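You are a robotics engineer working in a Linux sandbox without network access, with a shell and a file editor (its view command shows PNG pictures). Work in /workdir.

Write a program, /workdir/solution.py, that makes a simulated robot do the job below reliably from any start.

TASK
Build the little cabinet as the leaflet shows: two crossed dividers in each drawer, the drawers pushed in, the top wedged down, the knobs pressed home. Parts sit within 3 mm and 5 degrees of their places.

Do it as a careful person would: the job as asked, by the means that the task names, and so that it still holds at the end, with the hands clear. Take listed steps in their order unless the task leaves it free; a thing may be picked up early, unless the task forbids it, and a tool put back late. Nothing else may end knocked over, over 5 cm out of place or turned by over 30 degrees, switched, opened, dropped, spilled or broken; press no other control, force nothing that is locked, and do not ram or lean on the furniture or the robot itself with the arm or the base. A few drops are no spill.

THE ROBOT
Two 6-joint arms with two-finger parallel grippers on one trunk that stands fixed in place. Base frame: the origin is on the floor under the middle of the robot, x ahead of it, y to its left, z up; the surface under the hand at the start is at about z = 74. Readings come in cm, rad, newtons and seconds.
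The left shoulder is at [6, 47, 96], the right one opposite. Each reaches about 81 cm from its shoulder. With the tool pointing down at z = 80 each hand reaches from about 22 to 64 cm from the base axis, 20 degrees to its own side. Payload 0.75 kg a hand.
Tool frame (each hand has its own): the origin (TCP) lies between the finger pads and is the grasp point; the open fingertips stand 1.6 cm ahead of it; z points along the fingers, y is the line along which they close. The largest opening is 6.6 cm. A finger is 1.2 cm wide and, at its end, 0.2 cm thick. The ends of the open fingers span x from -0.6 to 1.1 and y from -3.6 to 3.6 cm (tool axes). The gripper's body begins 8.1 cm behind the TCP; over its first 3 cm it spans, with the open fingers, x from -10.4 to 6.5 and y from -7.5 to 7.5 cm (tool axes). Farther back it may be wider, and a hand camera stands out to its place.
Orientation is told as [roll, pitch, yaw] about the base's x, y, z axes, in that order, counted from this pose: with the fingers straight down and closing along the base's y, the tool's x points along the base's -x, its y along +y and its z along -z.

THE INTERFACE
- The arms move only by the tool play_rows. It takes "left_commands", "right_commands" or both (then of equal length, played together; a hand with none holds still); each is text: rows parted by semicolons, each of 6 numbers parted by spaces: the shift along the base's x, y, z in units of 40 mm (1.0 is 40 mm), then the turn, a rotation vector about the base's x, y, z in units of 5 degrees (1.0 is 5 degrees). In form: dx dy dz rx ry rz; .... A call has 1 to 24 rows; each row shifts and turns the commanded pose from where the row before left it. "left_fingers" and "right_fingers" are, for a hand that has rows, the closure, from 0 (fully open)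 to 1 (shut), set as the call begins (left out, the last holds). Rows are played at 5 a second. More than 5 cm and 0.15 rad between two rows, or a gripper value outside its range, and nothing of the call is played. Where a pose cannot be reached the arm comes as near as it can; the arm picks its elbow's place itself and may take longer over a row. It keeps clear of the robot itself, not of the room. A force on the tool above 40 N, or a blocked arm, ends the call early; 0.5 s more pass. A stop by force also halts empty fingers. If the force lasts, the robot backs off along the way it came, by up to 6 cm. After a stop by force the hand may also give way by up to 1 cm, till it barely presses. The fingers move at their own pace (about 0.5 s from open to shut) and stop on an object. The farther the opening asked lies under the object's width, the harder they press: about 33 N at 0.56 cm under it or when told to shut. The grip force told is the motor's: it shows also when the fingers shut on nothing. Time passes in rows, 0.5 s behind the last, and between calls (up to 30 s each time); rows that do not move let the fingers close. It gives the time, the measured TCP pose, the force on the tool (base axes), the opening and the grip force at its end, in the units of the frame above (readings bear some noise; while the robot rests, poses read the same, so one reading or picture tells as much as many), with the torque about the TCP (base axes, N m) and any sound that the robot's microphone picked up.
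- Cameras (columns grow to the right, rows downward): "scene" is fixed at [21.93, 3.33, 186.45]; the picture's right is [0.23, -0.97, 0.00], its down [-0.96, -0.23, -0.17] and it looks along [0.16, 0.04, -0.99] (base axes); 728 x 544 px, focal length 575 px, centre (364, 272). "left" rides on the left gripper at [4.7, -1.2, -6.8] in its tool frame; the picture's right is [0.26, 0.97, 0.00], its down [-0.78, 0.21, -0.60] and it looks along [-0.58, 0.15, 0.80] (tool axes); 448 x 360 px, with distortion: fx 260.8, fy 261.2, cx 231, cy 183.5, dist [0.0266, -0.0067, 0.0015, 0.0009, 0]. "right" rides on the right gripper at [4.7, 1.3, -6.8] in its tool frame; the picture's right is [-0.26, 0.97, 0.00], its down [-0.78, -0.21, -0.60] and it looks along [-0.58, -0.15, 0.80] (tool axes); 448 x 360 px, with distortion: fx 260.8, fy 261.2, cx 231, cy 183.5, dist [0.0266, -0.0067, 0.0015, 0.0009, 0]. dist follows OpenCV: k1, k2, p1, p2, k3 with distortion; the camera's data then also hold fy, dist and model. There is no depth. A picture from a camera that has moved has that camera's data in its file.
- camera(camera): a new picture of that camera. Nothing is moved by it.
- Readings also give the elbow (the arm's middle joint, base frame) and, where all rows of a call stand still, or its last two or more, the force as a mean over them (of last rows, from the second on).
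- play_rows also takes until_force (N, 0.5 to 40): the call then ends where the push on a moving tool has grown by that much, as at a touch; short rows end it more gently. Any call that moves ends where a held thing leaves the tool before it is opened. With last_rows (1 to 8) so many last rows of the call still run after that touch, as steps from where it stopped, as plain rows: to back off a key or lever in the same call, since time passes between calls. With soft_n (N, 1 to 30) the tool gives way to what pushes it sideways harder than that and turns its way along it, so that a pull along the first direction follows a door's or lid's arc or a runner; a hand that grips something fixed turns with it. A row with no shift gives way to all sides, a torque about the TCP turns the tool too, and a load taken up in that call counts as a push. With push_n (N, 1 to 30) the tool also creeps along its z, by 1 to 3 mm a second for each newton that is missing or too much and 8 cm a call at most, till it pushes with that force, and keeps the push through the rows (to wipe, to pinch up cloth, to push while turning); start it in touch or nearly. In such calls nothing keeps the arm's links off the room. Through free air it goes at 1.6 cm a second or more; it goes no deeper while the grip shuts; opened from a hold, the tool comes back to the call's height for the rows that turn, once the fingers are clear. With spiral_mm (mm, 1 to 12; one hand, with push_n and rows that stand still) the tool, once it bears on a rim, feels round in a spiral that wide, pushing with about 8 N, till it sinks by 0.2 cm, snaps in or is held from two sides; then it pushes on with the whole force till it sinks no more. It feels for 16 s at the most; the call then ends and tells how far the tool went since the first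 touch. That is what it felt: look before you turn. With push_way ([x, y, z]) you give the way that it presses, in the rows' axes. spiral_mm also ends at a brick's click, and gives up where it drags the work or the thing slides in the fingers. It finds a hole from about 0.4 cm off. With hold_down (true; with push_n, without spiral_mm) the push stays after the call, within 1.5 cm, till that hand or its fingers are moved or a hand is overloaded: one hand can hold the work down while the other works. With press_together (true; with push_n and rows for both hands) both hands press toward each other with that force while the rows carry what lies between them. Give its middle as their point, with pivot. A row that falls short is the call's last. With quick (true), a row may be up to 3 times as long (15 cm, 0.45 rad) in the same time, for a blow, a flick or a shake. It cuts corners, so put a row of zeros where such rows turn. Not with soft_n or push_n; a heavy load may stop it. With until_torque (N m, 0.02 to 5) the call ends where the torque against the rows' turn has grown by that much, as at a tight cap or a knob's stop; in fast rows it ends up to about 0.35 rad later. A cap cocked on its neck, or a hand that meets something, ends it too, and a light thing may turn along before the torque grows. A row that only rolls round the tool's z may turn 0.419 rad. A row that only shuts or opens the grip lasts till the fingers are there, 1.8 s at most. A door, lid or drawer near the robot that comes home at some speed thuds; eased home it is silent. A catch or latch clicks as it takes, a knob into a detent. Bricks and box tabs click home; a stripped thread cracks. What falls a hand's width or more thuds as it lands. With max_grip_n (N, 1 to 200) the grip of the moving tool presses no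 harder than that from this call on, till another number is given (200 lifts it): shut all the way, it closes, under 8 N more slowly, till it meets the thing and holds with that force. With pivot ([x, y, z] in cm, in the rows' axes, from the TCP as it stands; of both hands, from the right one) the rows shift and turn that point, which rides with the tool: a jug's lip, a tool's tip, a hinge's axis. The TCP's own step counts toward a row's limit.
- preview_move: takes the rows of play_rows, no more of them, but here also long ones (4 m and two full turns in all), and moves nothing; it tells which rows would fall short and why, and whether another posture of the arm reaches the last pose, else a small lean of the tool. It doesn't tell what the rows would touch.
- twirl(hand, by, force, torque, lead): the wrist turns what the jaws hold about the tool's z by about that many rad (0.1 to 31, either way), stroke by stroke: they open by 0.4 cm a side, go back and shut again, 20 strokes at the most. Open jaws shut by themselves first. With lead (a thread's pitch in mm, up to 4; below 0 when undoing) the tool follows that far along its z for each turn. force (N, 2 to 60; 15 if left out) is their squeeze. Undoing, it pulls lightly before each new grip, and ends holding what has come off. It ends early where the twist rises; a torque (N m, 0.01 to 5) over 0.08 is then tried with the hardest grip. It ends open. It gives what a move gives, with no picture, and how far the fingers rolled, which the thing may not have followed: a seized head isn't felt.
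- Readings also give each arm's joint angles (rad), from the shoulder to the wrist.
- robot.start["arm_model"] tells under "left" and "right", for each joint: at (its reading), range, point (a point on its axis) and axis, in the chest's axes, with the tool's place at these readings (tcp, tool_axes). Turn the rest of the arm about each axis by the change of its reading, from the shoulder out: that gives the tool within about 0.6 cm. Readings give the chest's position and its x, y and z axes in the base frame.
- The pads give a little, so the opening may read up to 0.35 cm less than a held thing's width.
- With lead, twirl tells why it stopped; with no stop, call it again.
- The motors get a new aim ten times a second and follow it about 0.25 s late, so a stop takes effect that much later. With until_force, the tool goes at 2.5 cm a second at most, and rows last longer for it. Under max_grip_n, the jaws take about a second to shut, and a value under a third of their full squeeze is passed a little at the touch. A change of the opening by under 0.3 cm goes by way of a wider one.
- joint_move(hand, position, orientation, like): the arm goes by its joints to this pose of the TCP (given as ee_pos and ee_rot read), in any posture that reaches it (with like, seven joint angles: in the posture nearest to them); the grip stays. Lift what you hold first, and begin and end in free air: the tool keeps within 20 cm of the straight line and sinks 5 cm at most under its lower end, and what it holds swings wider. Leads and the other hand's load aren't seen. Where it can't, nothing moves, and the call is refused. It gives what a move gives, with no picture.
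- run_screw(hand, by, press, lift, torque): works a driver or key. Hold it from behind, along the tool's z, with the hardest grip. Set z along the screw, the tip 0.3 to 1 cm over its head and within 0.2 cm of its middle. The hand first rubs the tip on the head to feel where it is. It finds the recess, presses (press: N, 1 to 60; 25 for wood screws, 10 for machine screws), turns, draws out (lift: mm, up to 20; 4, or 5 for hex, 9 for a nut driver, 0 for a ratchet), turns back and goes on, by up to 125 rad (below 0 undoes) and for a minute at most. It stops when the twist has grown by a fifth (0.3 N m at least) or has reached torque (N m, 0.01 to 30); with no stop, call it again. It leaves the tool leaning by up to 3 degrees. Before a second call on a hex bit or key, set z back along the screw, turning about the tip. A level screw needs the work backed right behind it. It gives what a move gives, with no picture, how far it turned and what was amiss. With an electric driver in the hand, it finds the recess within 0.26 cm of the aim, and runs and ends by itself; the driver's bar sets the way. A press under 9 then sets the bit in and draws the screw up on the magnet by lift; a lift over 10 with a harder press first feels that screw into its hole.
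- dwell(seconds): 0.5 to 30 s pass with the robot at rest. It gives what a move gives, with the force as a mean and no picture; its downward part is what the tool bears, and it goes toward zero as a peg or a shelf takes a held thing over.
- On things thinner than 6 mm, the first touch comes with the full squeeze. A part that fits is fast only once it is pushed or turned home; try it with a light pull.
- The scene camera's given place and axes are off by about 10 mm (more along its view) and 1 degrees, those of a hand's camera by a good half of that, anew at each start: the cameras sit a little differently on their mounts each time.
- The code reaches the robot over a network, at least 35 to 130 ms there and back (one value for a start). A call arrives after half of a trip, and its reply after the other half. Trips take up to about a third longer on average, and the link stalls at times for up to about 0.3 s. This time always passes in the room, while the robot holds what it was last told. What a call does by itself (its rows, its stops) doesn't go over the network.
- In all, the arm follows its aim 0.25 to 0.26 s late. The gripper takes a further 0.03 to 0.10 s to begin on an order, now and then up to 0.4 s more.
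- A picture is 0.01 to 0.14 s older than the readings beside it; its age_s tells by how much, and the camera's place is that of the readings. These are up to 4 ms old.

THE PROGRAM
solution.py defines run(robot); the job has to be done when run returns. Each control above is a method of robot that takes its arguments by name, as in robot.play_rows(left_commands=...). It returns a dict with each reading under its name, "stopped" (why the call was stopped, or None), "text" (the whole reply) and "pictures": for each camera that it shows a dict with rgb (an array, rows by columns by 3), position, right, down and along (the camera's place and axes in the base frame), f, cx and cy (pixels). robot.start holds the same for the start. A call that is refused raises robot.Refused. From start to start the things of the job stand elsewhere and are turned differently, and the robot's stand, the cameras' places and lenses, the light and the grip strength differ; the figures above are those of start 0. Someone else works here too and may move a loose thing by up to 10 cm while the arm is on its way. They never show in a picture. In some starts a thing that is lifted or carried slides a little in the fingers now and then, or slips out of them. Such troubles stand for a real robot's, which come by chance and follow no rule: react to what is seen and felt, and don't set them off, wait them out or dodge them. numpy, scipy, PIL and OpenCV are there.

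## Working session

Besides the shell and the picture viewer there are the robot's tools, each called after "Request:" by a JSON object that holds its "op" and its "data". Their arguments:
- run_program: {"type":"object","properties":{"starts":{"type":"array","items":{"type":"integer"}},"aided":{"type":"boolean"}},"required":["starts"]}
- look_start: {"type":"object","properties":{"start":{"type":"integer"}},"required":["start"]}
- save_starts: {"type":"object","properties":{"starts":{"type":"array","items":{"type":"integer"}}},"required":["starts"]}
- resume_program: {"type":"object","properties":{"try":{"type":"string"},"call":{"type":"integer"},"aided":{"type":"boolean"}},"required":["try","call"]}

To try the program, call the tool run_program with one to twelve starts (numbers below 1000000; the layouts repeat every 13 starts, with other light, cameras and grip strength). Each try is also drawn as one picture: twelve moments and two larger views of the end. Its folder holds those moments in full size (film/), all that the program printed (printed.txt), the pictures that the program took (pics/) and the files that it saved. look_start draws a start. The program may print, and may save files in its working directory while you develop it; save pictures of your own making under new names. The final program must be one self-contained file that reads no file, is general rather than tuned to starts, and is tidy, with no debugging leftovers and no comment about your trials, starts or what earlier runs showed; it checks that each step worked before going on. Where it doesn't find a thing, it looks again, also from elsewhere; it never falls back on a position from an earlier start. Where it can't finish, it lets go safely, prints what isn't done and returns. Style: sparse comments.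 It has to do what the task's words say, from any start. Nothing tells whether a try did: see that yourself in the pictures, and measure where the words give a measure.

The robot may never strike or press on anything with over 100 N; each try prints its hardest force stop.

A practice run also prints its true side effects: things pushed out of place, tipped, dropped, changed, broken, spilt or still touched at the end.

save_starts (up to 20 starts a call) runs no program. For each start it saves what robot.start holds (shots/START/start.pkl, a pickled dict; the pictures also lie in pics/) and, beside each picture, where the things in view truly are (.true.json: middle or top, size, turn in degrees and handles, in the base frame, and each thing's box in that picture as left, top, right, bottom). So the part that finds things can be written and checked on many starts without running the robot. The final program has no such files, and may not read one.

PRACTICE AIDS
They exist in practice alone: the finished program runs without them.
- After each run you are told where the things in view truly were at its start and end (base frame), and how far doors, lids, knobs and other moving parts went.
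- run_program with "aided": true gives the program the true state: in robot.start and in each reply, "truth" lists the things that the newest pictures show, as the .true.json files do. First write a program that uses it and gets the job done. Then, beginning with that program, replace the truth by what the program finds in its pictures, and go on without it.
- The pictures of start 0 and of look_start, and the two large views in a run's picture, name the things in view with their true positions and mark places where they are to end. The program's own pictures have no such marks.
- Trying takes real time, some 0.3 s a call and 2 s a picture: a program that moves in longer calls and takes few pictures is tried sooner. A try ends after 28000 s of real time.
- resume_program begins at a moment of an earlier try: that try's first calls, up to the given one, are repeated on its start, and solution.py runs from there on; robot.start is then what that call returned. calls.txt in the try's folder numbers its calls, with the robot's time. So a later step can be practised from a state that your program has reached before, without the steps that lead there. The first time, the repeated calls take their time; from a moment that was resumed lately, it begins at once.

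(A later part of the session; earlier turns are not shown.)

```bash
cd /workdir; cat src/b_kin.py src/g_arm.py; grep -n "STAND" src/*.py
```

```text
UPPER_ARM, UPPER_BEND, FOREARM, HAND_LENGTH = math.hypot(5.955, 30.0), math.atan2(5.955, 30.0), 30.0, 19.98
SHOULDER = {"left": vec(6, 47, 96), "right": vec(6, -47, 96)}
JOINT_LOW = vec(-1.9, -1.6, 0.52, -2.9, 0.16, -3.0)
JOINT_HIGH = vec(1.9, 1.2, 2.9, 2.9, 2.1, 3.0)


def forward(side, q):
    """Tool pose, and the point and axis of each joint."""
    R0 = rot(EZ * q[0])
    R1 = R0 @ rot(EY * (q[1] + UPPER_BEND))
    R2 = R0 @ rot(EY * (q[1] + q[2]))
    R3 = R2 @ rot(EZ * q[3])
    R4 = R3 @ rot(EY * q[4])
    shoulder = SHOULDER[side]
    elbow = shoulder + R1[:, 2] * UPPER_ARM
    wrist = elbow + R2[:, 2] * FOREARM
    T = pose(wrist + R4[:, 2] * HAND_LENGTH, R4 @ rot(EZ * q[5]))
    return (T, np.array([shoulder, shoulder, elbow, wrist, wrist, wrist]),
            np.array([EZ, R0[:, 1], R0[:, 1], R2[:, 2], R3[:, 1], R4[:, 2]]))


def inverse(side, T):
    """Joint angles, for one pose or for many, with the elbow up and the wrist bent down."""
    x, y, z = np.moveaxis(T[..., :3, 3] - HAND_LENGTH * T[..., :3, 2] - SHOULDER[side], -1, 0)
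    bend = np.arccos(np.clip((x * x + y * y + z * z - UPPER_ARM ** 2 - FOREARM ** 2) / (2 * UPPER_ARM * FOREARM), -1, 1))
    q0, q2 = np.arctan2(y, x), bend + UPPER_BEND
    q1 = (np.arctan2(np.hypot(x, y), z) - UPPER_BEND
          - np.arctan2(FOREARM * np.sin(bend), UPPER_ARM + FOREARM * np.cos(bend)))
    c0, s0, c, s = np.cos(q0), np.sin(q0), np.cos(q1 + q2), np.sin(q1 + q2)
    M = np.stack([c0 * c, s0 * c, -s, -s0, c0, 0 * c, c0 * s, s0 * s, c], -1).reshape(*q0.shape, 3, 3) @ T[..., :3, :3]
    return np.stack([q0, q1, q2, np.arctan2(M[..., 1, 2], M[..., 0, 2]), np.arccos(np.clip(M[..., 2, 2], -1, 1)),
                     np.arctan2(M[..., 2, 1], -M[..., 2, 0])], -1)


def strain(qs):
    """How near a run of postures, or each of many runs, comes to the joints' limits; infinite if it passes them."""
    margins = np.minimum(qs - JOINT_LOW, JOINT_HIGH - qs)
    possible = (margins.min((-2, -1)) > 0) & (np.ptp(qs, axis=-2).max(-1) < 1.5)
    return np.where(possible, np.exp(-np.abs(margins) / 0.12).sum(-1).max(-1), math.inf)


def jacobian(side, q):
    """Rows: shift of the TCP, then turn of the tool."""
    T, points, axes = forward(side, q)
    return np.vstack([np.cross(axes, T[:3, 3] - points).T, axes.T])
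MOUNTS = {"left": pose((4.75, -1.25, -6.845), rot((-0.5442, -0.4183, 1.2642))),
          "right": pose((4.75, 1.25, -6.845), rot((-0.4491, -0.5826, 1.7588)))}
OPEN = 6.6
FINGER_TIP = vec(0.35, 0, 1.47)
# How far a joint stays off its command: per N m of the arm's weight, per N m of a push, and by its friction (rad).
SAG, GIVE = vec(2.85, 2.85, 2.85, 8.2, 6.7, 12) / 1000, vec(12, 4.5, 5, 24, 12, 40) / 1000
FRICTION, FRICTION_BY_LOAD = vec(5.5, 3.8, 7.2, 2.4, 1.5, 6) / 1000, vec(0, 1.2, 0, 1.9, 1.7, 0) / 1000
# Doubt about the joints' zeros, the shoulder's pose and the fingers' pose on the wrist.
ARM_DOUBT = np.diag(np.repeat([0.012, 0.04, 0.6, 0.006, 0.2, 0.008], 3) ** 2)
ARM_DRIFT = np.diag(np.repeat([0, 0.0004, 0.01, 0, 0.01, 0.0004], 3) ** 2)
READING_DOUBT = spread(0.02, 0.001)


class Arm:
    """Where an arm truly is, from its readings and the errors found in them so far."""

    def __init__(self, side):
        self.side = side
        self.zero, self.base, self.tip = np.zeros(6), np.eye(4), np.eye(4)
        self.tool = Frame(np.eye(4), None, PALM)
        self.camera = Frame(MOUNTS[side], self.tool)
        self.fingers = [Frame(np.eye(4), self.tool, FINGERS[sign]) for sign in (1, -1)]
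        self.limbs = [Frame(np.eye(4), None, LIMB), Frame(np.eye(4), None, LIMB)]
        self.body = [self.tool] + self.fingers + self.limbs
        self.q, self.angles, self.gap, self.force, self.trail = np.zeros(6), None, OPEN, np.zeros(3), []
        self.aim, self.bias, self.adrift = np.eye(4), np.zeros(6), False
        self.held, self.plan, self.load = None, None, 0.0
        self.reading, self.mount, self.pictures = np.eye(4), MOUNTS[side], 0

    def read(self, reply):
        self.reading = pose(reply[self.side + "_ee_pos"], from_rpy(reply[self.side + "_ee_rot"]))
        self.q = inverse(self.side, self.reading)
        self.angles, self.gap = list(reply[self.side + "_joint angles"]), reply[self.side + "_finger_gap"]
        self.force = vec(*reply[self.side + "_ft_force"])
        self.refresh()

    def read_picture(self, picture):
        """The camera's pose is told more finely than the tool's; the offset between the two is averaged."""
        self.pictures += 1
        self.mount = blend(self.mount, inv(self.reading) @ given_pose(picture), 1 / self.pictures)
        self.q = inverse(self.side, given_pose(picture) @ inv(self.mount))
        self.refresh()

    def refresh(self):
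        T, points, axes = forward(self.side, self.q + self.zero)
        self.tool.local = self.base @ T @ self.tip
        for finger, sign in zip(self.fingers, (1, -1)):
            finger.local = pose((0, sign * self.gap / 2, 0))
        for limb, start, end in zip(self.limbs, points[1:3], points[2:4]):
            along = unit(end - start)
            limb.local = self.base @ pose(start, np.column_stack([np.cross(axes[1], along), axes[1], along]))

    def pose_at(self, q):
        return self.base @ forward(self.side, q + self.zero)[0] @ self.tip

    def read_tip(self):
        return apply(forward(self.side, self.q)[0], FINGER_TIP)

    def joints(self, T):
        return inverse(self.side, inv(self.base) @ T @ inv(self.tip)) - self.zero

    def solve(self, T):
        """Joint readings that bring the tool to a pose; None if it is out of reach."""
        q = self.joints(T)
        return q if np.all(q > JOINT_LOW) and np.all(q < JOINT_HIGH) else None

    def reach(self, *poses):
        """For arrays of poses that follow one another: the runs of joint readings, and the strain of each run."""
        qs = self.joints(np.stack(np.broadcast_arrays(*poses), -3))
        return qs, strain(qs)

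    @contextlib.contextmanager
    def imagined(self, q):
        now, self.q = self.q, q
        self.refresh()
        try:
            yield
        finally:
            self.q = now
            self.refresh()

    def sensitivity(self):
        """How the tool's pose, in its own axes, changes with the arm's errors."""
        T = self.tool.local
        by_base = np.eye(6)
        by_base[:3, 3:] = -skew(T[:3, 3] - SHOULDER[self.side])
        moves = np.hstack([jacobian(self.side, self.q + self.zero), by_base])
        return np.hstack([np.kron(np.eye(2), T[:3, :3].T) @ moves, np.eye(6)])

    def nudge(self, change):
        self.zero = self.zero + change[:6]
        self.base = moved(np.eye(4), change[6:9], change[9:12], SHOULDER[self.side]) @ self.base
        self.tip = self.tip @ pose(change[12:15], rot(change[15:]))
        self.refresh()

    def command(self, q, sense, force=(0, 0, 0)):
        """The aim under which the joints rest at q, each having come in the given sense, and press with a force."""
        T, points, axes = forward(self.side, q)
        torque, push = np.zeros(6), 0.01 * np.cross(axes, apply(T, FINGER_TIP) - points) @ force
        for mass, place, last in ((1.19, points[2], 1), (1.05, apply(T, (-1.2, 0, -10.2)), 5), (self.load, T[:3, 3], 5)):
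            arms = place - points
            torque += 0.0981 * mass * (arms[:, 0] * axes[:, 1] - arms[:, 1] * axes[:, 0]) * (np.arange(6) <= last)
        return q + self.bias - SAG * torque + GIVE * push + sense * (FRICTION + FRICTION_BY_LOAD * np.abs(torque))

    def strength(self, q, way):
        """The force along a way beyond which the robot would take the arm for blocked."""
        give = self.command(q, 0, way) - self.command(q, 0)
        return min(0.112 / np.abs(give).max(), 7 / norm(jacobian(self.side, q)[:3] @ give))

    def cloud(self, qs, gap, cargo=()):
        """Points on the hand, the forearm and the cargo at each posture, and the radius that each stands for."""
        fingers = [FINGERS[sign].skin(0.7) + (0, sign * gap / 2, 0) for sign in (1, -1)]
        groups = fingers + [apply(T, shape.skin(1.2)) for shape, T in cargo] + [PALM.skin(1.8)]
        local = np.concatenate(groups)
        radii = np.concatenate([np.zeros(len(local) - len(groups[-1])), np.full(len(groups[-1]), 0.4), np.full(9, 4.0)])
        cloud = []
        for q in qs:
            T, points, _ = forward(self.side, q + self.zero)
            cloud.append(np.concatenate([apply(self.base @ T @ self.tip, local), np.linspace(points[2], points[3], 9)]))
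        return np.array(cloud), radii


class Belief:
    """One Kalman filter over the arms' errors, the scene camera and the poses of the things."""

    def __init__(self, arms):
        self.P, self.slots = np.zeros((0, 0)), {}
        self.owners = {arm.tool: arm for arm in arms}
        for arm in arms:
            self.reset(arm, ARM_DOUBT)

    def reset(self, key, covariance):
        if key not in self.slots:
            self.slots[key] = slice(len(self.P), len(self.P) + len(covariance))
            self.P = np.pad(self.P, (0, len(covariance)))
        s = self.slots[key]
        self.P[s], self.P[:, s] = 0, 0
        self.P[s, s] = covariance

    def loosen(self, key, covariance):
        self.P[self.slots[key], self.slots[key]] += covariance

    def movers(self, frames):
        """The uncertain frames that these ride on."""
        found = []
        for frame in frames:
            while frame is not None:
                if frame not in found and (frame in self.slots or frame in self.owners):
                    found.append(frame)
                frame = frame.parent
        return found

    def prior(self, frames):
        A, noise = np.zeros((6 * len(frames), len(self.P))), 1e-9 * np.eye(6 * len(frames))
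        for k, frame in enumerate(frames):
            rows = slice(6 * k, 6 * k + 6)
            if frame in self.owners:
                A[rows, self.slots[self.owners[frame]]] = self.owners[frame].sensitivity()
                noise[rows, rows] = READING_DOUBT
            else:
                A[rows, self.slots[frame]] = np.eye(6)
        return A, A @ self.P @ A.T + noise

    def absorb(self, fit):
        twist = np.concatenate([Frame(local).twist_to(frame.local) for frame, local in zip(fit.free, fit.origin)])
        fit.restore()
        A, prior = self.prior(fit.free)
        gain = np.linalg.solve(prior, A @ self.P).T
        change = gain @ twist
        self.P -= gain @ (prior - fit.covariance) @ gain.T
        self.P = (self.P + self.P.T) / 2
        for key, s in self.slots.items():
            key.nudge(change[s])
src/d_parts.py:86:STAND = Shape([((-20, 18), (-70, 70), (60, 83.5)), ((-30, -14), (-70, 70), (60, 150))]
src/h_bench.py:78:        self.things, self.spots, self.fixtures, self.table = [], [], [Frame(np.eye(4), None, STAND)], None
src/j_plan.py:1:STAND_OFF, LIFT, HOVER, RACK_DEPTH, SLOT_DEPTH = 5.0, 2.6, 2.5, 1.5, 1.0
src/j_plan.py:198:        qs, strains = map(np.array, zip(*[arm.reach(tools, backed(tools, STAND_OFF), pose(LIFT * EZ) @ tools)
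src/k_hands.py:115:        self.travel(arm, arm.solve(backed(target(), STAND_OFF)), grip.opening, not self.holder(thing))
src/k_hands.py:119:            if norm(backed(target(), STAND_OFF)[:3, 3] - arm.tool.place) < 0.8:
src/k_hands.py:121:            self.slide(arm, backed(target(), STAND_OFF))
src/k_hands.py:122:        self.follow(arm, self.line(arm, backed(target(), STAND_OFF), backed(target(), 1), 1.0)
```

```bash
cd /workdir; cat src/k_hands.py
```

```text
def slippage(now, before):
    """How far a thing has slid or turned in the fingers between two of its poses in the hand."""
    off = now @ inv(before)
    return max(norm(apply(off, FINGER_TIP) - FINGER_TIP), 4 * norm(rotvec(off[:3, :3])))


class Hands(Planner):
    """Takes parts, feels them into their seats and lets them go."""

    def seated(self, thing, seat, short=0.0):
        """Takes the thing to be in its seat, about so far from home."""
        thing.put(seat.short_by(np.clip(short, 0, 0.8 * seat.depth)), seat.parent)
        thing.seat = seat
        self.belief.reset(thing, spread_about(pose(seat.lead), 0.05 + 0.12 * np.abs(seat.own_way), seat.wobble))

    def unsure(self, thing, shift, turn):
        """Allows that the thing has moved, in the ways that are open to it."""
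        if self.holder(thing):
            tip = inv(thing.local) @ pose(FINGER_TIP - EZ)
            covariance = spread_about(tip, (shift, 0.1 * shift, shift), (0.2 * turn, turn, 0.2 * turn))
        elif thing.parent is None:
            covariance = lying(thing.T, shift, turn, *(shift, turn) * (thing.shape in BOARDS))
            for side in self.all_of(*SIDES.values()):
                if side.parent is thing and self.the(TOP).parent is not thing:
                    self.belief.loosen(side, spread(0.1 * min(shift, 0.3), min(2 * turn, 0.04) * vec(1, 0.2, 0.1)))
        elif thing.seat:
            self.seated(thing, thing.seat, thing.seat.shortfall(thing))
            covariance = spread(min(shift, 0.25 * thing.seat.depth) * thing.seat.own_way, 0)
        else:
            covariance = spread(min(0.5 * shift, 0.3), min(0.5 * turn, 0.06))
        self.belief.loosen(thing, covariance)

    def confirm(self, things, *arms):
        """Looks, and widens the search till those of the things that should be in view are found, with what bears them."""
        bases = {thing.root: middle_of(thing.root) for thing in things if thing.root in self.things}
        drawers = [drawer for drawer in self.all_of(DRAWER) if drawer.parent in bases]
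        matches, views = self.look(*arms), self.views
        for stage, widening in enumerate(((0.3, 0.05), (0.5, 0.1), (1.2, 0.25), None)):
            lost = ([thing for thing in bases if matches.get(thing, 1) < 0.52]
                    or [thing for thing in things if matches.get(thing, 1) < 0.5])
            crept = [drawer for drawer in drawers if matches.get(drawer, 1) < 0.5 and stage < 2]
            if not lost and not crept:
                break
            if widening is None:
                raise Trouble(f"the {lost[0].name} is not where it was")
            if stage == 1 and any(thing.parent is None and thing.shape not in RESTS for thing in lost):
                self.check_scene()
            for thing in lost + crept:
                self.unsure(thing, *widening)
            for arm in arms:
                self.belief.loosen(arm, ARM_DRIFT * 100 * bool(lost))
            matches, self.views = self.learn(views), views
        for thing, place in bases.items():
            if norm(middle_of(thing) - place) > 1.5:
                raise Trouble(f"the {thing.name} has been moved")

    def inspect(self, thing):
        """Looks at a mounted thing with either free hand; a small part that is not there is taken for lost."""
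        point, small, missed = middle_of(thing), thing.shape in RESTS, False
        for arm in sorted(self.arms, key=lambda arm: norm(point - SHOULDER[arm.side])):
            if not arm.held and self.observe(arm, [thing], point):
                self.confirm([thing.root], arm)
                self.unsure(thing, 0.4, 0.04)
                if self.learn(self.views).get(thing, 0) > 0.55 or (small and self.darkness(thing, self.views[0]) > 0.5):
                    return
                missed = True
        if missed:
            if small and thing not in self.fast:
                self.things.remove(thing)
            raise Trouble(f"the {thing.name} is not in its place")

    def holds(self, arm):
        return -0.45 < arm.gap - arm.plan.grip.width < 0.3

    def check_hold(self, arm):
        if not self.holds(arm):
            raise Trouble(f"the {arm.held.name} is not held")

    def find_in_hand(self, arm):
        """Looks at the held thing, which may have slid in the fingers; tells how far it is from the planned grip."""
        self.check_hold(arm)
        thing, start, planned = arm.held, arm.held.local, inv(arm.plan.grip.T)
        self.views = [self.view(arm)]

        def tried(local, shift, turn, odds):
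            thing.local = local
            prior = spread_about(inv(local) @ pose(FINGER_TIP), (shift, 0.04, shift), (0.015, turn, 0.015))
            fit = Fit(self.views, [thing], self.things, [thing], prior, 4).search(1, 500)
            return fit.score * odds, fit.overall(), thing.local, prior
        results, down = [tried(start, 0.1, 0.012, 1.0), tried(start, 0.25, 0.06, 0.78)], arm.tool.T[2, :3] * (-1, 0, -1)
        if results[0][1] < 0.75:
            results += [tried(moved(planned, drop * down, turn * EY, FINGER_TIP), 0.25, 0.06, 0.65)
                        for drop in (0, 0.6, 1.2, 1.8) for turn in (0, -0.17, 0.17, -0.5, 0.5)]
        _, match, local, prior = max(results, key=lambda result: result[0])
        thing.local = local if match > 0.5 else start
        if match <= 0.5:
            raise Trouble(f"the {thing.name} is not to be seen in the hand")
        self.belief.loosen(thing, prior / 4)
        self.learn(self.views)
        return slippage(thing.local, planned)

    def lies_well(self, arm):
        """Whether the held thing is seen in the hand, about as planned."""
        try:
            return self.find_in_hand(arm) < 1.2
        except Trouble:
            self.check_hold(arm)
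            return False

    def grasp(self, thing, plan):
        arm, grip = plan.arm, plan.grip

        def target():
            return thing.T @ plan.like @ grip.T
        self.travel(arm, arm.solve(backed(target(), STAND_OFF)), grip.opening, not self.holder(thing))
        for _ in range(3):
            self.unsure(thing, 0.06, 0.01)
            self.confirm([thing], arm)
            if norm(backed(target(), STAND_OFF)[:3, 3] - arm.tool.place) < 0.8:
                break
            self.slide(arm, backed(target(), STAND_OFF))
        self.follow(arm, self.line(arm, backed(target(), STAND_OFF), backed(target(), 1), 1.0)
                    + self.line(arm, backed(target(), 1), target(), 0.5))
        self.settle(arm, target(), 0.13)
        self.rest(arm, 0, 3)
        arm.plan = plan
        if not self.holds(arm):
            self.let_go(arm)
            raise Trouble(f"the fingers missed the {thing.name}")
        slip = inv(arm.tool.T) @ target() @ pose(FINGER_TIP)
        thing.put(arm.tool.T @ pose(slip[:3, 3] * (1, 0, 1), rot(EY * rotvec(slip[:3, :3])[1]))
                  @ inv(grip.T @ pose(FINGER_TIP)), arm.tool)
        self.belief.reset(thing, spread_about(grip.T @ pose(FINGER_TIP), (0.1, 0.05, 0.1), (0.015, 0.02, 0.015)))
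        arm.held = thing

    def pick(self, thing, plan):
        """Takes the thing and lifts it clear; if it slides in the fingers, sets it down and takes it anew."""
        arm, parent = plan.arm, thing.parent
        fallen = parent is None and thing.shape in BOARDS
        if fallen:
            self.lost[thing] = middle_of(thing)
        for tries_left in (3, 2, 1, 0):
            self.grasp(thing, plan)
            start, arm.load = thing.T, KINDS[thing.shape].mass
            if fallen:
                del self.lost[thing]
            elif parent is None:
                thing.home = Seat(start)
            elif thing.home is None:
                thing.home = Seat(inv(parent.T) @ start, parent, RACK_DEPTH, [thing.shape.low * EZ], wobble=0.04)
            self.slide(arm, moved(arm.tool.T, LIFT * EZ), 0.6)
            if self.find_in_hand(arm) < 0.6 or fallen or not tries_left:
                return
            self.slide(arm, moved(self.carrying(arm, start), 0.1 * EZ), 0.4)
            self.release(arm, parent, start)
            plan.like = np.eye(4)
            self.belief.reset(thing, spread((0.2, 0.2, 0.05), (0.02, 0.02, 0.05)))

    def let_go(self, arm):
        arm.held, arm.load = None, 0.0
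        self.rest(arm, arm.plan.grip.parting, 1)
        self.slide(arm, backed(arm.tool.T, 4), 0.8)

    def release(self, arm, parent, T):
        arm.load = 0.0
        self.rest(arm, rows=1)
        arm.held.put(T, parent)
        self.let_go(arm)

    def carrying(self, arm, T):
        """The tool's pose that brings the held thing to a pose."""
        return T @ inv(arm.held.local)

    def lag(self, arm, seat):
        """How far the held thing's hindmost leading point is short of its seat, and how far the thing is beside its way."""
        off = apply(inv(seat.T) @ arm.held.T, seat.leads) - seat.leads
        along = off @ seat.own_way
        return -along.min(), off.mean(0) - along.mean() * seat.own_way

    def approach(self, arm, seat):
        """Carries the held thing to just before its seat and lines it up by sight; tells which hands see it."""
        self.travel(arm, arm.solve(self.carrying(arm, seat.short_by(seat.depth + HOVER, 5 * seat.entry))))
        self.unsure(seat.root, 0.05, 0.005)
        self.find_in_hand(arm)
        self.slide(arm, self.carrying(arm, seat.short_by(seat.depth + 1, 4 * seat.entry)), 0.6)
        self.confirm([arm.held, seat.root], arm)
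        point = apply(seat.short_by(seat.depth), seat.lead)
        own = unit(point - arm.camera.place)
        if not self.observe(self.other(arm), [arm.held, seat.parent], point, liking=lambda along: -2 * abs(along @ own)):
            return [arm]
        self.confirm([arm.held, seat.root], self.other(arm))
        return self.arms

    def review(self, arm, seat, eyes):
        """Looks after a touch, which may have turned the held thing in the fingers or shifted the work."""
        self.check_hold(arm)
        before = arm.held.local
        self.unsure(arm.held, 0.06, 0.05)
        self.unsure(seat.root, 0.08, 0.007)
        self.confirm([arm.held, seat.root], *eyes)
        if slippage(arm.held.local, before) > 1.2:
            arm.held.local = before
            raise Trouble(f"the {arm.held.name} has slid in the fingers")

    def dip(self, arm, seat, beside, deep):
        """Moves the held thing from just before its seat to so deep into it, allowing for how it drifted aside before."""
        drift = np.mean(seat.drifts[-3:] or [0], 0)
        aim = beside - drift ** 3 / (drift ** 2 + 0.1 ** 2)
        before, within = (self.carrying(arm, seat.short_by(seat.depth + ahead, aim)) for ahead in (0.4, -deep))
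        self.slide(arm, before, 0.5)
        self.settle(arm, before, 0.09, apply(arm.held.local, seat.lead), 2)
        self.follow(arm, self.line(arm, before, within, 0.35))
        seat.drifts.append((self.lag(arm, seat)[1] - aim).clip(-0.4, 0.4))

    def peck(self, arm, seat, enters, play=0.07, tries=8):
        """Tries the held thing at its seat, each time where a hit is likeliest, till it enters."""
        errors = self.rng.standard_t(3, (300, 3)) * 0.04 * (1 - np.abs(seat.own_way))
        odds, offset = np.ones(len(errors)), np.zeros(3)
        kinship = np.exp(-np.sum((errors[:, None] - errors) ** 2, 2) / (2 * play ** 2))
        for _ in range(tries):
            if enters(seat.entry + offset):
                return
            odds *= 1 - 0.6 * np.all(np.abs(self.lag(arm, seat)[1] - seat.entry - errors) < play, 1)
            offset = errors[np.argmax(kinship @ odds)]
            self.slide(arm, moved(arm.tool.T, -0.6 * seat.way), 0.5)
        raise Trouble(f"the {arm.held.name} does not enter")

    def drive(self, arm, seat, eyes, short, force=3.0):
        """Lowers the entered thing in stages, and rocks it where it sticks."""
        left, beside = self.lag(arm, seat)
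        track, drift, stage, stalls = beside.clip(-0.1, 0.1), np.zeros(3), 0.9, 0

        def aim(distance):
            return self.carrying(arm, seat.short_by(max(distance, short - 0.15), track - drift))
        while left > short + (0.25 if stalls > 2 else 0.12):
            if stalls > 4 or left > seat.depth - 0.15:
                raise Trouble(f"the {arm.held.name} sticks")
            if stalls:
                point = apply(arm.held.T, seat.lead)
                self.follow(arm, [arm.joints(moved(aim(left - 0.15 * k), self.rng.normal(0, 0.08, 3),
                                                   self.rng.normal(0, 0.01, 3), point)) for k in range(6)],
                            force=seat.way * force * stalls / 2)
            else:
                self.slide(arm, aim(left - stage), 0.5)
            wanted = min(left - short, 0.75 if stalls else stage)
            self.check_hold(arm)
            if stage < 1 or -arm.force @ seat.way > 7 or left - self.lag(arm, seat)[0] < wanted - 0.3:
                self.review(arm, seat, eyes)
            before, (left, beside) = left, self.lag(arm, seat)
            drift = (drift + excess(beside - track, 0.1)).clip(-0.3, 0.3)
            stalls = 0 if before - left > max(0.6 * wanted, 0.2) else stalls + 1
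            stage = 0.9 if stalls else 1.8

    def run_in(self, arm, seat, eyes, short):
        """Slides the entered thing along its level way in stages. Its drag would pull the soft arm aside and jam it, so
        the arm pushes against that drag, and eases off where it sticks."""
        left, beside = self.lag(arm, seat)
        track, drift, stalls = seat.ride + 0.5 * EY * beside.clip(-0.1, 0.1), np.zeros(3), 0
        while left > short + 0.25:
            goal, drag = max(left - 0.9, short - 0.1), 4 * arm.load * min(1 + stalls, 2.5)
            self.slide(arm, self.carrying(arm, seat.short_by(goal, track - drift)), 0.4, force=drag * seat.way)
            self.check_hold(arm)
            if left > seat.depth - 1.2 or self.lag(arm, seat)[0] > goal + 0.35:
                self.review(arm, seat, eyes)
            left, beside = self.lag(arm, seat)
            if left < goal + 0.45:
                drift = (drift + 0.7 * excess(beside - track, 0.12)).clip(-0.3, 0.3)
                continue
            stalls += 1
            self.slide(arm, self.carrying(arm, seat.short_by(left + 0.4 * (not seat.bears(left)), track - drift)), 0.3)
            if stalls > 4 or seat.bears(left) or left > seat.depth - 0.15:
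                raise Trouble(f"the {arm.held.name} sticks")
            left = self.lag(arm, seat)[0]

    def work_in(self, arm, seat, eyes, short):
        def enters(beside):
            self.dip(arm, seat, beside, 0.65)
            self.review(arm, seat, eyes)
            left, beside = self.lag(arm, seat)
            return left < seat.depth - 0.33 and norm(beside - seat.entry) < 0.35
        self.peck(arm, seat, enters)
        (self.run_in if seat.level else self.drive)(arm, seat, eyes, short)

    def face(self, thing, way, plan, make_room=True):
        """Brings the shut fingers to just before the thing."""
        self.travel(plan.arm, plan.arm.solve(thing.T @ pose(-1.5 * way) @ plan.grip.T), 0, make_room)
        self.confirm([thing.root], plan.arm)

    def touch(self, thing, way, plan):
        """Lays the shut fingers against the thing."""
        near = thing.T @ pose(-0.5 * way) @ plan.grip.T
        self.slide(plan.arm, near, 0.5)
        self.settle(plan.arm, near, 0.12)
        self.slide(plan.arm, thing.T @ pose(0.1 * way) @ plan.grip.T, 0.3)

    def withdraw(self, arm, way):
        """Stops pressing and backs off."""
        self.follow(arm, [arm.q] * 3 + self.line(arm, arm.tool.T, moved(arm.tool.T, -3 * way), 0.8))

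    def push(self, thing, seat, point, force=3.0):
        """Pushes a loose thing home with the shut fingers."""
        plan = self.plan_push(thing, seat, [point], self.arms, force * seat.way)
        if plan is None:
            raise Trouble(f"no hand reaches the {thing.name} to push it")
        arm = plan.arm
        self.face(thing, seat.own_way, plan)
        self.touch(thing, seat.own_way, plan)

        def left():
            return (point - apply(inv(seat.T) @ arm.tool.T @ inv(plan.grip.T), point)) @ seat.own_way

        def aim(distance):
            return seat.short_by(max(distance, -0.2)) @ plan.grip.T
        try:
            goal = left()
            while goal > -0.1 and left() < goal + 0.6:
                goal -= 1.3
                self.slide(arm, aim(goal), 0.4, force=seat.way * force / 2)
            self.follow(arm, [arm.joints(aim(left() - 0.5))] * 4, force=seat.way * force)
            self.seated(thing, seat, left())
            self.unsure(seat.root, 0.15, 0.01)
        finally:
            self.withdraw(arm, seat.way)
        self.confirm([thing], arm)
        if seat.shortfall(thing) > 0.5:
            raise Trouble(f"the {thing.name} does not go home")

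    def insert(self, arm, seat, short=0.0):
        """Brings the held thing into a seat and lets it go."""
        thing, thing.seat = arm.held, seat
        eyes = self.approach(arm, seat)
        try:
            self.work_in(arm, seat, eyes, short)
        except Trouble:
            if not self.holds(arm):
                raise
            if not seat.bears(self.lag(arm, seat)[0]):
                self.slide(arm, moved(arm.tool.T, (self.lag(arm, seat)[0] - seat.depth - 1) * seat.way), 0.5)
                raise
        left = self.lag(arm, seat)[0] * seat.level
        self.release(arm, seat.parent, thing.T)
        self.seated(thing, seat, left)
        self.unsure(seat.root, 0.03, 0.005)
        self.confirm([thing], arm)

    def lay_down(self, arm, T):
        """Sets the held thing on the table."""
        thing, seat = arm.held, Seat(T)
        self.travel(arm, arm.solve(self.carrying(arm, seat.short_by(HOVER))))
        self.lies_well(arm)
        self.slide(arm, self.carrying(arm, seat.short_by(0.4)), 0.5)
        self.settle(arm, self.carrying(arm, seat.short_by(0.4)), 0.2)
        self.slide(arm, self.carrying(arm, seat.short_by(-0.2)), 0.25)
        T = moved(T, (thing.place - seat.place) * (1, 1, 0))
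        self.release(arm, None, laid_flat(WEDGE, T) if thing.shape is WEDGE else T)
        self.belief.reset(thing, lying(thing.T, 0.3, 0.05, 0.02, 0.002))
        self.confirm([thing], arm)

    def put_back(self, arm):
        home = arm.plan.interim or arm.held.home
        if home and home.parent:
            self.insert(arm, home)
        elif home:
            self.lay_down(arm, home.T)

    def put_aside(self, arm):
        for T, _ in self.free_places(arm.held, arm.held.place[:2], ()):
            qs = [arm.solve(self.carrying(arm, moved(T, height * EZ))) for height in (0, HOVER)]
            if all(q is not None for q in qs) and self.room(arm, qs, None) < math.inf:
                return self.lay_down(arm, T)

    def move(self, thing, seat, plan):
        """Brings a thing to a place where it is to wait."""
        plan.interim = seat
        self.pick(thing, plan)
        self.put_back(plan.arm)

    def hand_over(self, thing, T, giving, taking):
        self.pick(thing, giving)
        self.travel(giving.arm, giving.arm.solve(self.carrying(giving.arm, T)))
        self.find_in_hand(giving.arm)
        self.grasp(thing, taking)
        taking.arm.load, thing.home = KINDS[thing.shape].mass, None
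        self.let_go(giving.arm)
        self.find_in_hand(taking.arm)

    def holder(self, thing):
        return next((arm for arm in self.arms if arm.held is thing), None)

    def relocate(self, thing, near, onward=lambda: 0.0, avoid=()):
        """Moves a thing to a better place on the table; tells whether there was one."""
        move = self.plan_move(thing, near, onward, avoid)
        if move:
            self.move(thing, *move)
        return bool(move)

    def shove(self, thing):
        """Pushes a thing that no grip takes some way along the table; it must then be found anew."""
        sweep = self.plan_shove(thing)
        if sweep:
            arm, start, end = sweep
            self.travel(arm, arm.solve(moved(start, LIFT * EZ)), 0)
            self.slide(arm, start, 0.6)
            self.settle(arm, start, 0.13)
            thing.local = moved(thing.T, 0.6 * between(start, end)[0])
            self.mislay(thing)
            self.slide(arm, end, 0.5)
            self.slide(arm, moved(arm.tool.T, LIFT * EZ - 0.1 * between(start, end)[0]), 0.6)

    def make_handy(self, thing, placings):
        """Moves a thing that no grip brings to its seat to where one may; tells whether it could."""
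        if thing.shape not in DIVIDERS:
            return thing.parent is None and (self.relocate(thing, HANDY, lambda: self.cost_of(thing, placings))
                                             or thing.shape in RESTS and self.relocate(thing, HANDY, lambda: 5 * toppled(thing)))
        if thing.parent and tilt_of(thing.T) < 0.3:
            return False
        stopover = self.plan_stopover(thing)
        if stopover:
            self.move(thing, *stopover[1:])
            return True
        return self.relocate(thing, thing.place[:2], lambda: (self.plan_stopover(thing) or [math.inf])[0])

    def fetch(self, thing, seat):
        """Takes a part in a grip that suits its seat, by way of other places or of the other hand if it must."""
        for _ in range(4):
            placings = self.placings(thing, seat)
            plan = self.plan(thing, placings)
            if (plan is None or plan.cost > AWKWARD) and thing.shape is BACK:
                handover = self.plan_handover(thing, placings)
                if handover and (plan is None or handover[2].cost < plan.cost - 0.5):
                    return self.hand_over(thing, *handover)
            if plan:
                return self.pick(thing, plan)
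            if not self.make_handy(thing, placings):
                break
        if thing.parent is None and thing.shape in (*RESTS, *DIVIDERS):
            self.shove(thing)
        raise Trouble(f"no grip brings the {thing.name} to its place")

    def mount(self, thing, seat):
        """Takes a part to its seat, from wherever it has got to."""
        if seat.has(thing):
            return self.inspect(thing)
        if not self.holder(thing):
            self.fetch(thing, seat)
        arm = self.holder(thing)
        self.insert(arm, seat, arm.plan.short)

    def mislay(self, thing):
        """Notes that the thing lies in an unknown way, somewhere below where it was."""
        if thing.shape in RESTS:
            self.things.remove(thing)
        else:
            self.lost[thing] = vec(*middle_of(thing)[:2], TABLE + 1.5)
            thing.put(laid_flat(thing.shape, thing.T))
            self.belief.reset(thing, spread(0.1, 0.01))

    def recover(self, afresh):
        """Gets a clear view after a trouble; to begin afresh, the hands put back what they hold."""
        for arm in self.arms:
            if arm.held and not self.holds(arm):
                self.mislay(arm.held)
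                arm.held, arm.load = None, 0.0
            if arm.held and (afresh or arm.plan.interim or not self.lies_well(arm)):
                self.put_back(arm)
        for arm in self.arms:
            if arm.adrift or not arm.held:
                self.park(arm)
        self.anchor()
        for thing, point in list(self.lost.items()):
            seat = self.find_fallen(thing, point)
            if seat:
                self.seated(thing, seat)
            del self.lost[thing]
            for arm in self.arms:
                self.park(arm)
        if not self.check_scene():
            for arm in self.arms:
                self.park(arm)
            self.check_scene()
        self.spots += [thing for thing in self.all_of(*RESTS) if thing.parent is None]
        self.things = [thing for thing in self.things if thing not in self.spots]
        self.note_small_parts(self.views[0])

    def attempt(self, step, *arguments):
        """Does a step; after a trouble it looks again and tries anew."""
        for count in range(8):
            try:
                if count:
                    self.recover(count % 2 == 0)
                else:
                    self.check_scene()
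                return step(*arguments)
            except Trouble as trouble:
                last = trouble
        raise last
```

```bash
cd /workdir; cat src/j_plan.py
```

```text
STAND_OFF, LIFT, HOVER, RACK_DEPTH, SLOT_DEPTH = 5.0, 2.6, 2.5, 1.5, 1.0
AWKWARD, HANDY = 4.0, vec(35, 0)
HOLD_DOWN, COUNTER, SNAP_FORCE = 23.0, 0.4, 24.0
HALF_TURN = flat(0, 0, 0, math.pi)
# A hand cannot roll a wedge by a quarter turn so near the table; it sets it on an edge, and it falls the rest of the way.
ON_EDGE = [resting(WEDGE, EX * sign * (turn + 0.45)) for turn in (0, QUARTER) for sign in (1, -1)]
TIP_CORNERS = FINGER_TIP + box_corners((-0.49, 0.49), (-0.18, 0.18), (0,))


class Grip:
    """A way to hold a part: the tool's pose in the part's axes, the width held, and what speaks against it."""

    def __init__(self, tip, across, ahead, width, spare, cost):
        R = np.column_stack([np.cross(across, ahead), across, ahead])
        self.T, self.width, self.cost = pose(tip - R @ FINGER_TIP, R), width, cost
        self.opening, self.parting = min(width + spare, OPEN), width + min(spare, 1.0)


def fan(middles, across, width, leans, beyond=1.0, spare=1.6, cost=0.0, down=-EZ, best=0):
    """Grips whose tips reach beyond each middle, leant about the line of closing by so many degrees."""
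    return [Grip(middle + beyond * ahead, flip * across, ahead, width, spare, cost + ((lean - best) / 70) ** 2)
            for lean in (range(-leans, leans + 1, 10) if isinstance(leans, int) else leans)
            for ahead in [rot(across * lean * DEG) @ down] for middle in middles for flip in (1, -1)]


def low_fan(point, across, width, leans, cost=0.0, best=0, spare=1.6, down=-EZ):
    """Grips on a low part, with the lowest corner of the tips as low as the point."""
    return [grip for lean in leans for grip in fan([point - down * 0.49 * abs(math.sin(lean * DEG))], across, width,
                                                   [lean], 0, spare, cost, down, best)]


def divider_grips(y, half):
    """Across its thickness from above and, for when it has fallen, from other sides and across its height."""
    return (fan([(0, -y, 2.4), (0, y, 2.4)], EX, 0.6, 50) + fan([(0, -y, 0.6), (0, y, 0.6)], EX, 0.6, 50, cost=1, down=EZ)
            + [grip for end in (-1, 1) for grip in fan([(0, end * (half - 0.5), 1.5)], EX, 0.6, 40, cost=1, down=-end * EY)
               + low_fan(vec(-0.14, end * y, 1.5), EZ, 3.0, range(-55, 56, 11), 1, spare=1.2, down=-EX)])


def pushes(point, way):
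    """Poses of the shut fingers whose foremost edge bears on a point along the way."""
    basis = rot(np.cross(-EZ, way) * QUARTER) if abs(way[2]) < 0.5 else np.eye(3)
    for heading, lean, roll in itertools.product(range(0, 360, 30), (15, 30, 45, 60), range(0, 360, 45)):
        R = basis @ tool_axes(heading * DEG, lean * DEG, roll * DEG)
        corners = TIP_CORNERS @ R.T
        foremost = corners[corners @ way > (corners @ way).max() - 0.03].mean(0)
        if R[2, 2] < -0.49:
            yield Grip(point - foremost + R @ FINGER_TIP, R[:, 1], R[:, 2], 0, 0, (lean / 50) ** 2)


class Kind:
    """How parts of one shape are handled: their mass, their grips, the turns that leave them alike, grips that serve
    only to move them about the table, and angles by which the closing fingers can turn them into line."""

    def __init__(self, mass, grips, likes=(HALF_TURN,), table_grips=(), skews=()):
        self.mass, self.grips, self.table_grips = mass, grips, list(table_grips)
        self.likes = np.array([np.eye(4), *likes, *[flat(0, 0, 0, skew * DEG) for skew in skews]])
        self.like_costs = vec(0, *[0] * len(likes), *[3 + abs(skew) / 10 for skew in skews])


SIDE_GRIPS = (fan([(0, 0, 14.9)], EX, 4.0, 70) + fan([(0, 0, 12.9)], EY, 1.2, 70, cost=3)
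              + fan([(0, 0, 13.9)], EX, 4.0, (-90, -70, -60, -50, 50, 60, 70, 90), 0, cost=4))
LEANS = range(-45, 46, 9)
KINDS = {
    FOOT: Kind(0.31, fan([(0, y, -0.5) for y in (-8.83, 8.83)], EY, 1.93, 40, 0.8, 0.65)),
    SIDES[1]: Kind(0.11, SIDE_GRIPS, ()),
    SIDES[-1]: Kind(0.11, SIDE_GRIPS, ()),
    BACK: Kind(0.065, [grip for y in (0, -1.5, 1.5, -3, 3) for grip in fan([(0, y, 12.1)], EX, 0.6, 70, cost=0.1 * y * y)],
               [moved(np.eye(4), turn=math.pi * axis, about=BACK.middle) for axis in (EX, EY, EZ)]),
    TOP: Kind(0.19, fan([(0, 0, 3.3)], EX, 1.6, 50, 1.2)),
    DRAWER: Kind(0.17, fan([(-4.05, y, 2.6) for y in (-1.9, 1.9)], EX, 1.6, 50), (),
                 fan([(4.4, y, 2.6) for y in (-1.9, 1.9)], EX, 0.9, 30, cost=0.5)),
    LONG_DIVIDER: Kind(0.012, divider_grips(1.5, LONG_DIVIDER.high[1])),
    SHORT_DIVIDER: Kind(0.008, divider_grips(1.8, SHORT_DIVIDER.high[1])),
    WEDGE: Kind(0.005, low_fan(vec(-1.5, 0, 0.25), EY, 1.2, LEANS[:6], best=-25)
                + low_fan(vec(-1.5, 0, 0.25), EY, 1.2, LEANS[6:], 1), (),
                [grip for x in (0, -1.5, 1.4)
                 for grip in low_fan(vec(x, 0, 0.25), EY, 1.2, range(-45, 46, 5), 0.2 + abs(x) / 4, spare=2.8)]
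                + low_fan(0.25 * EZ, EY, 1.2, LEANS)
                + [grip for lean in range(-180, 180, 12)
                   for grip in fan([(0.3 if abs(lean) > 100 else 0.5) * EZ], EX, 4.6, [lean], 0, cost=7, best=lean)],
                (-35, -25, -15, 15, 25, 35)),
    KNOB: Kind(0.005, [grip for roll in range(-90, 91, 15) for grip in fan(
        [(-1.35, 0, 0)], rot(EX * roll * DEG) @ EY, 2.2, (15, 25, 35, 45, 55), 0.55, down=EX, best=25)],
        [pose(R=rot(EX * roll * DEG)) for roll in range(15, 360, 15)],
        fan([(-1.35, 0, 0)], EY, 2.2, range(65, 136, 14), 0.5, down=EX, best=90)),
}


class Seat(Frame):
    """Where a part belongs. In its own axes: its leading points, its way in, the heights at which it best enters and
    rides on, and how far short of home it may be let go."""

    def __init__(self, local, parent=None, depth=0.0, leads=((0, 0, 0),), way=-EZ, heights=(0, 0), shorts=(0.0,),
                 wobble=0.012, tight=False):
        super().__init__(local, parent)
        self.wobble, self.drifts = wobble, []
        self.depth, self.shorts, self.own_way, self.tight = depth, shorts, way, tight
        self.entry, self.ride = np.outer(heights, EZ)
        self.leads = np.array(leads, float)
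        self.lead = self.leads.mean(0)

    @property
    def way(self):
        return self.T[:3, :3] @ self.own_way

    @property
    def level(self):
        return self.way[2] > -0.5

    def bears(self, short):
        """Whether a thing so far from home may be let go, to be pushed on by the fingers."""
        return self.level and not self.tight and short < max(self.shorts) + 0.1

    def has(self, thing):
        """Whether the thing has been let go in this seat, though it may not be home."""
        return thing.parent is self.parent and thing.seat is not None and norm(thing.seat.place - self.place) < 0.1

    def shortfall(self, thing):
        return (self.place - thing.place) @ self.way

    def short_by(self, distance, beside=0):
        return self.T @ pose(beside - distance * self.own_way)


class Plan:
    def __init__(self, cost, arm, grip, like=None, short=0.0):
        self.cost, self.arm, self.grip, self.like, self.short = cost, arm, grip, like, short
        self.interim = None


# By hand, grip and shortfall: a lower bound of the cost, and a function that tells the rest.
Placings = collections.namedtuple("Placings", "grips shorts bounds surcharge")


def cheapest(bounds, surcharge, tries=2000):
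    """The index of the least cost, and that cost, given lower bounds and a function that tells the rest."""
    best, least = None, math.inf
    for index in zip(*np.unravel_index(np.argsort(bounds, axis=None)[:tries], bounds.shape)):
        if bounds[index] >= least:
            break
        cost = bounds[index] + surcharge(*index)
        if cost < least:
            best, least = index, float(cost)
    return best, least


@contextlib.contextmanager
def imagined(*moves):
    """Lets things stand for a while at other poses, each given with what it would ride on."""
    before = [(thing, thing.local, thing.parent) for thing, _, _ in moves]
    for thing, T, parent in moves:
        thing.put(T, parent)
    try:
        yield
    finally:
        for thing, local, parent in before:
            thing.local, thing.parent = local, parent


class Planner(Survey):
    """Chooses the hand and the grip with which a part can be both taken and placed."""

    def room(self, arm, qs, gap, skip=(), alone=True):
        """The cost of how near the hand comes to things; infinite if it would touch."""
        least = self.clearance(arm, qs, gap, skip=skip, alone=alone).min()
        return math.inf if least < 0.12 else 2 * math.exp(-least / 0.25)

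    def room_at(self, arm, thing, T, qs, gap, alone=True):
        """The same, with the thing standing at another pose."""
        with imagined((thing, T, None)):
            return self.room(arm, qs, gap, alone=alone)

    def placings(self, thing, seat, only=None):
        """The ways to bring a thing to its seat: by either hand, or by one only while the other stays where it is."""
        kind = KINDS[thing.shape]
        grips = kind.grips + kind.table_grips * (seat.parent is None)
        tools = np.array([grip.T for grip in grips])[:, None]
        ends, hover = np.array([seat.short_by(short) for short in seat.shorts]) @ tools, seat.short_by(seat.depth + HOVER) @ tools
        qs, strains = zip(*[arm.reach(ends, backed(ends, 4), hover) for arm in self.arms])
        bounds = (np.array(strains) + [[grip.cost] for grip in grips] + 0.5 * np.array(seat.shorts)
                  + np.maximum(0, -ends[..., 2, 0]) + np.where(hover[..., 2, 2] > -0.15, math.inf, 0))
        bounds[[only not in (None, arm) for arm in self.arms]] = math.inf

        @functools.cache
        def surcharge(a, g, s):
            arm, run = self.arms[a], qs[a][g, s]
            cost = self.room_at(arm, thing, seat.short_by(seat.shorts[s], seat.entry), run[:2], grips[g].parting, not only)
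            if cost < math.inf:
                cost += self.room(arm, run[2:], grips[g].width, [thing])
            return cost + (0.15 * max(0, SNAP_FORCE - arm.strength(run[0], seat.way)) if seat.tight else 0)
        return Placings(grips, seat.shorts, bounds, surcharge)

    def plan(self, thing, placings, start=None):
        """The best of the placings for which the thing can also be taken from its start; None if there is none."""
        (grips, shorts, put_bounds, put_surcharge), kind = placings, KINDS[thing.shape]
        start = thing.T if start is None else start
        tools = start @ kind.likes @ np.array([grip.T for grip in grips])[:, None]
        qs, strains = map(np.array, zip(*[arm.reach(tools, backed(tools, STAND_OFF), pose(LIFT * EZ) @ tools)
                                          for arm in self.arms]))
        bounds = (strains + kind.like_costs + 0.03 * np.abs(qs[..., 0, 5])
                  + np.where(tools[..., 2, 2] > -0.15, math.inf, 0.3 * (1 + tools[..., 2, 2])))

        @functools.cache
        def take_surcharge(a, g, k):
            return self.room_at(self.arms[a], thing, start, qs[a, g, k, :2], grips[g].opening)

        def surcharge(a, g, s, k):
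            cost = put_surcharge(a, g, s)
            return cost + take_surcharge(a, g, k) if cost < math.inf else cost
        index, cost = cheapest(put_bounds[..., None] + bounds[:, :, None], surcharge)
        return index and Plan(cost, self.arms[index[0]], grips[index[1]], kind.likes[index[3]], shorts[index[2]])

    def plan_push(self, thing, seat, points, arms, force, crowding=None):
        """The hand and its pose for pushing the thing home at one of the points, with a force; None if there is none.
        If the other hand is to stay at work, `crowding` tells what a posture costs on that account."""
        grips, alone = [grip for point in points for grip in pushes(point, seat.own_way)], crowding is None
        tools = np.array([grip.T for grip in grips])
        qs, strains = map(np.array, zip(*[arm.reach(seat.short_by(0.5) @ tools, thing.T @ pose(-1.5 * seat.own_way) @ tools,
                                                    seat.short_by(-0.3) @ tools) for arm in arms]))

        def surcharge(a, g):
            arm, run = arms[a], qs[a, g]
            cost = self.room(arm, run[1:2], 0, alone=alone)
            if cost < math.inf:
                cost += self.room_at(arm, thing, seat.T, run[:1], 0) + self.room(arm, run[2:], 0, [thing], alone)
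                cost += 0 if alone else crowding(run[2])
            return cost + 0.01 * rows_between(arm.q, run[1]) + 0.3 * max(0, norm(force) - arm.strength(run[2], unit(force)))
        index, cost = cheapest(strains + [grip.cost for grip in grips], surcharge, 500)
        return index and Plan(cost, arms[index[0]], grips[index[1]])

    def gaps_at(self, shape, poses, things):
        """The least distance of a shape from the things, at each pose."""
        points = shape.skin(1.2)
        cloud = np.array([apply(T, points) for T in poses])
        return least_gap(cloud, np.zeros(len(points)), things, False)

    def on_the_table(self, shape, T):
        return value_at(self.table, apply(T, shape.middle + 1.1 * (shape.corners - shape.middle))).all()

    def free_places(self, thing, near, avoid, count=1500):
        """Poses on the table, about a point and the nearest first, at which the thing would have room, and how much."""
        small = thing.shape in RESTS
        rests = RESTS[thing.shape][:1 + toppled(thing)] if small else [resting(thing.shape, levelling(thing.T))]
        if thing.shape is WEDGE and toppled(thing):
            rests = ON_EDGE
        offsets = self.rng.normal(size=(count, 2)) * self.rng.uniform(2, 24, (count, 1))
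        sway = math.pi if small or rests[0][2, 2] < 0.9 else 0.6
        poses = [flat(*(near + offset), 0, yaw_of(thing.T) + self.rng.uniform(-sway, sway)) @ self.rng.choice(rests)
                 for offset in offsets[np.argsort(np.linalg.norm(offsets, axis=1))]]
        gaps, margins = (self.gaps_at(thing.shape, poses, things) for things in (self.obstacles([thing]), avoid))
        return [(T, gap) for T, gap, margin in zip(poses, gaps, margins)
                if gap > 1.5 and margin > 0.5 and self.on_the_table(thing.shape, T)]

    def cost_of(self, thing, placings):
        plan = self.plan(thing, placings)
        return plan.cost if plan else math.inf

    def plan_move(self, thing, near, onward, avoid):
        """A free place about a point and the plan that puts the thing there; `onward` tells the cost of going on from it."""
        grips = KINDS[thing.shape].grips + KINDS[thing.shape].table_grips
        easiest = self.plan(thing, Placings(grips, (0.0,), np.tile([[grip.cost] for grip in grips], (2, 1, 1)), lambda *_: 0.0))
        found, places = [], self.free_places(thing, near, avoid) if easiest else []
        stride = 1 + len(places) // 150
        for k, (T, gap) in enumerate(place for first in range(4) for place in places[first:][::stride]):
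            if len(found) == 5 or (found and k > 150):
                break
            plan = self.plan(thing, self.placings(thing, Seat(T)))
            if plan and plan.cost < easiest.cost + 2 + 0.04 * k:
                with imagined((thing, laid_flat(WEDGE, T) if thing.shape is WEDGE else T, None)):
                    cost = onward()
                if cost < math.inf:
                    found.append((cost + plan.cost - 0.6 * gap, Seat(T), plan))
        return min(found, key=lambda entry: entry[0])[1:] if found else None

    def plan_stopover(self, divider):
        """A seat in the rack for a fallen divider, upright or else on end, with its cost and its plan; None if there is none."""
        rack, half, found = self.the(DIVIDER_RACK), divider.shape.high[1], []
        taken = [thing.local[0, 3] for thing in self.things if thing.parent is rack and thing is not divider]
        for slot, shape in SLOTS:
            if shape is divider.shape and all(abs(x - slot[0, 3]) > 1 for x in taken):
                upright = Seat(slot, rack, RACK_DEPTH, (half * EY, -half * EY))
                on_end = [Seat(slot @ turn @ pose((0, 1.5, half), rot(EX * QUARTER)), rack, SLOT_DEPTH,
                               [(0, -half, 0), (0, -half, 3)], -EY, wobble=0.07) for turn in (np.eye(4), HALF_TURN)]
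                for seat in [upright] + on_end:
                    plan = self.plan(divider, self.placings(divider, seat))
                    if plan:
                        with imagined((divider, seat.T, rack)):
                            onward = 0 if seat is upright else 5 + self.cost_of(divider, self.placings(divider, upright))
                        if onward < math.inf:
                            found.append((plan.cost + onward, seat, plan))
        return min(found, key=lambda entry: entry[0]) if found else None

    def plan_shove(self, thing):
        """A hand, and where its shut fingers begin and end a sweep that takes the thing to a handier place; or None."""
        corners, middle, sweeps = apply(thing.T, thing.shape.corners), middle_of(thing), []
        lowered = laid_flat(thing.shape, thing.T)
        for heading, length in itertools.product(range(0, 360, 20), (3, 6, 10)):
            way = rot(EZ * heading * DEG) @ EX
            poses = [moved(thing.T, share * length * way) for share in np.linspace(0, 1, 5)] + [moved(lowered, length * way)]
            gaps, behind = self.gaps_at(thing.shape, poses, self.obstacles([thing])), ((middle - corners) @ way).max()
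            reach = min(abs(norm((middle + length * way - shoulder)[:2]) - 42) for shoulder in SHOULDER.values())
            grazing = max(0, min(gaps[0], 0) - gaps[:-1].min())
            if grazing < 0.8 and self.on_the_table(thing.shape, poses[-1]):
                sweeps.append((0.3 * reach - gaps[-1] + 5 * grazing + 0.2 * behind + self.rng.uniform(0, 0.5),
                               pose(-(behind + 1.5) * way), pose((length - behind) * way)))
        headings = [math.atan2(*(middle - shoulder)[1::-1]) for shoulder in SHOULDER.values()]
        turns = [tool_axes(self.rng.normal(heading, 0.7), *self.rng.uniform(0, (0.9, 2 * math.pi))) for heading in headings * 400]
        tools = np.array([pose(vec(*middle[:2], corners[:, 2].min() + 0.3 - (TIP_CORNERS @ R[2]).min())
                               - R @ FINGER_TIP * (1, 1, 0), R) for R in turns])
        if not sweeps:
            return None
        costs, starts, ends = (np.array(column)[:, None] for column in zip(*sweeps))
        starts, ends = starts @ tools, ends @ tools
        qs, strains = map(np.array, zip(*[arm.reach(pose(LIFT * EZ) @ starts, starts, ends) for arm in self.arms]))

        def surcharge(a, s, g):
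            arm, run = self.arms[a], qs[a, s, g]
            return self.room(arm, run[:2], 0) + self.room(arm, np.linspace(run[1], run[2], 5), 0, [thing])
        index, _ = cheapest(strains + costs + tools[:, 2, 2], surcharge)
        return index and (self.arms[index[0]], starts[index[1:]], ends[index[1:]])

    def plan_handover(self, thing, placings):
        """A pose in the air at which the thing can change hands, the giver's plan and the taker's."""
        found = []
        for x, y, yaw in itertools.product((28, 33), (-5, 0, 5), (-20, 0, 20)):
            T = flat(x, y, TABLE + 12, yaw * DEG)
            taking = self.gaps_at(thing.shape, [T], self.obstacles([thing]))[0] > 2.5 and self.plan(thing, placings, T)
            if taking:
                with taking.arm.imagined(taking.arm.joints(T @ taking.like @ taking.grip.T)):
                    giving = self.plan(thing, self.placings(thing, Seat(T), self.other(taking.arm)))
                if giving:
                    found.append((giving.cost + taking.cost, T, giving, taking))
        return min(found, key=lambda entry: entry[0])[1:] if found else None
```

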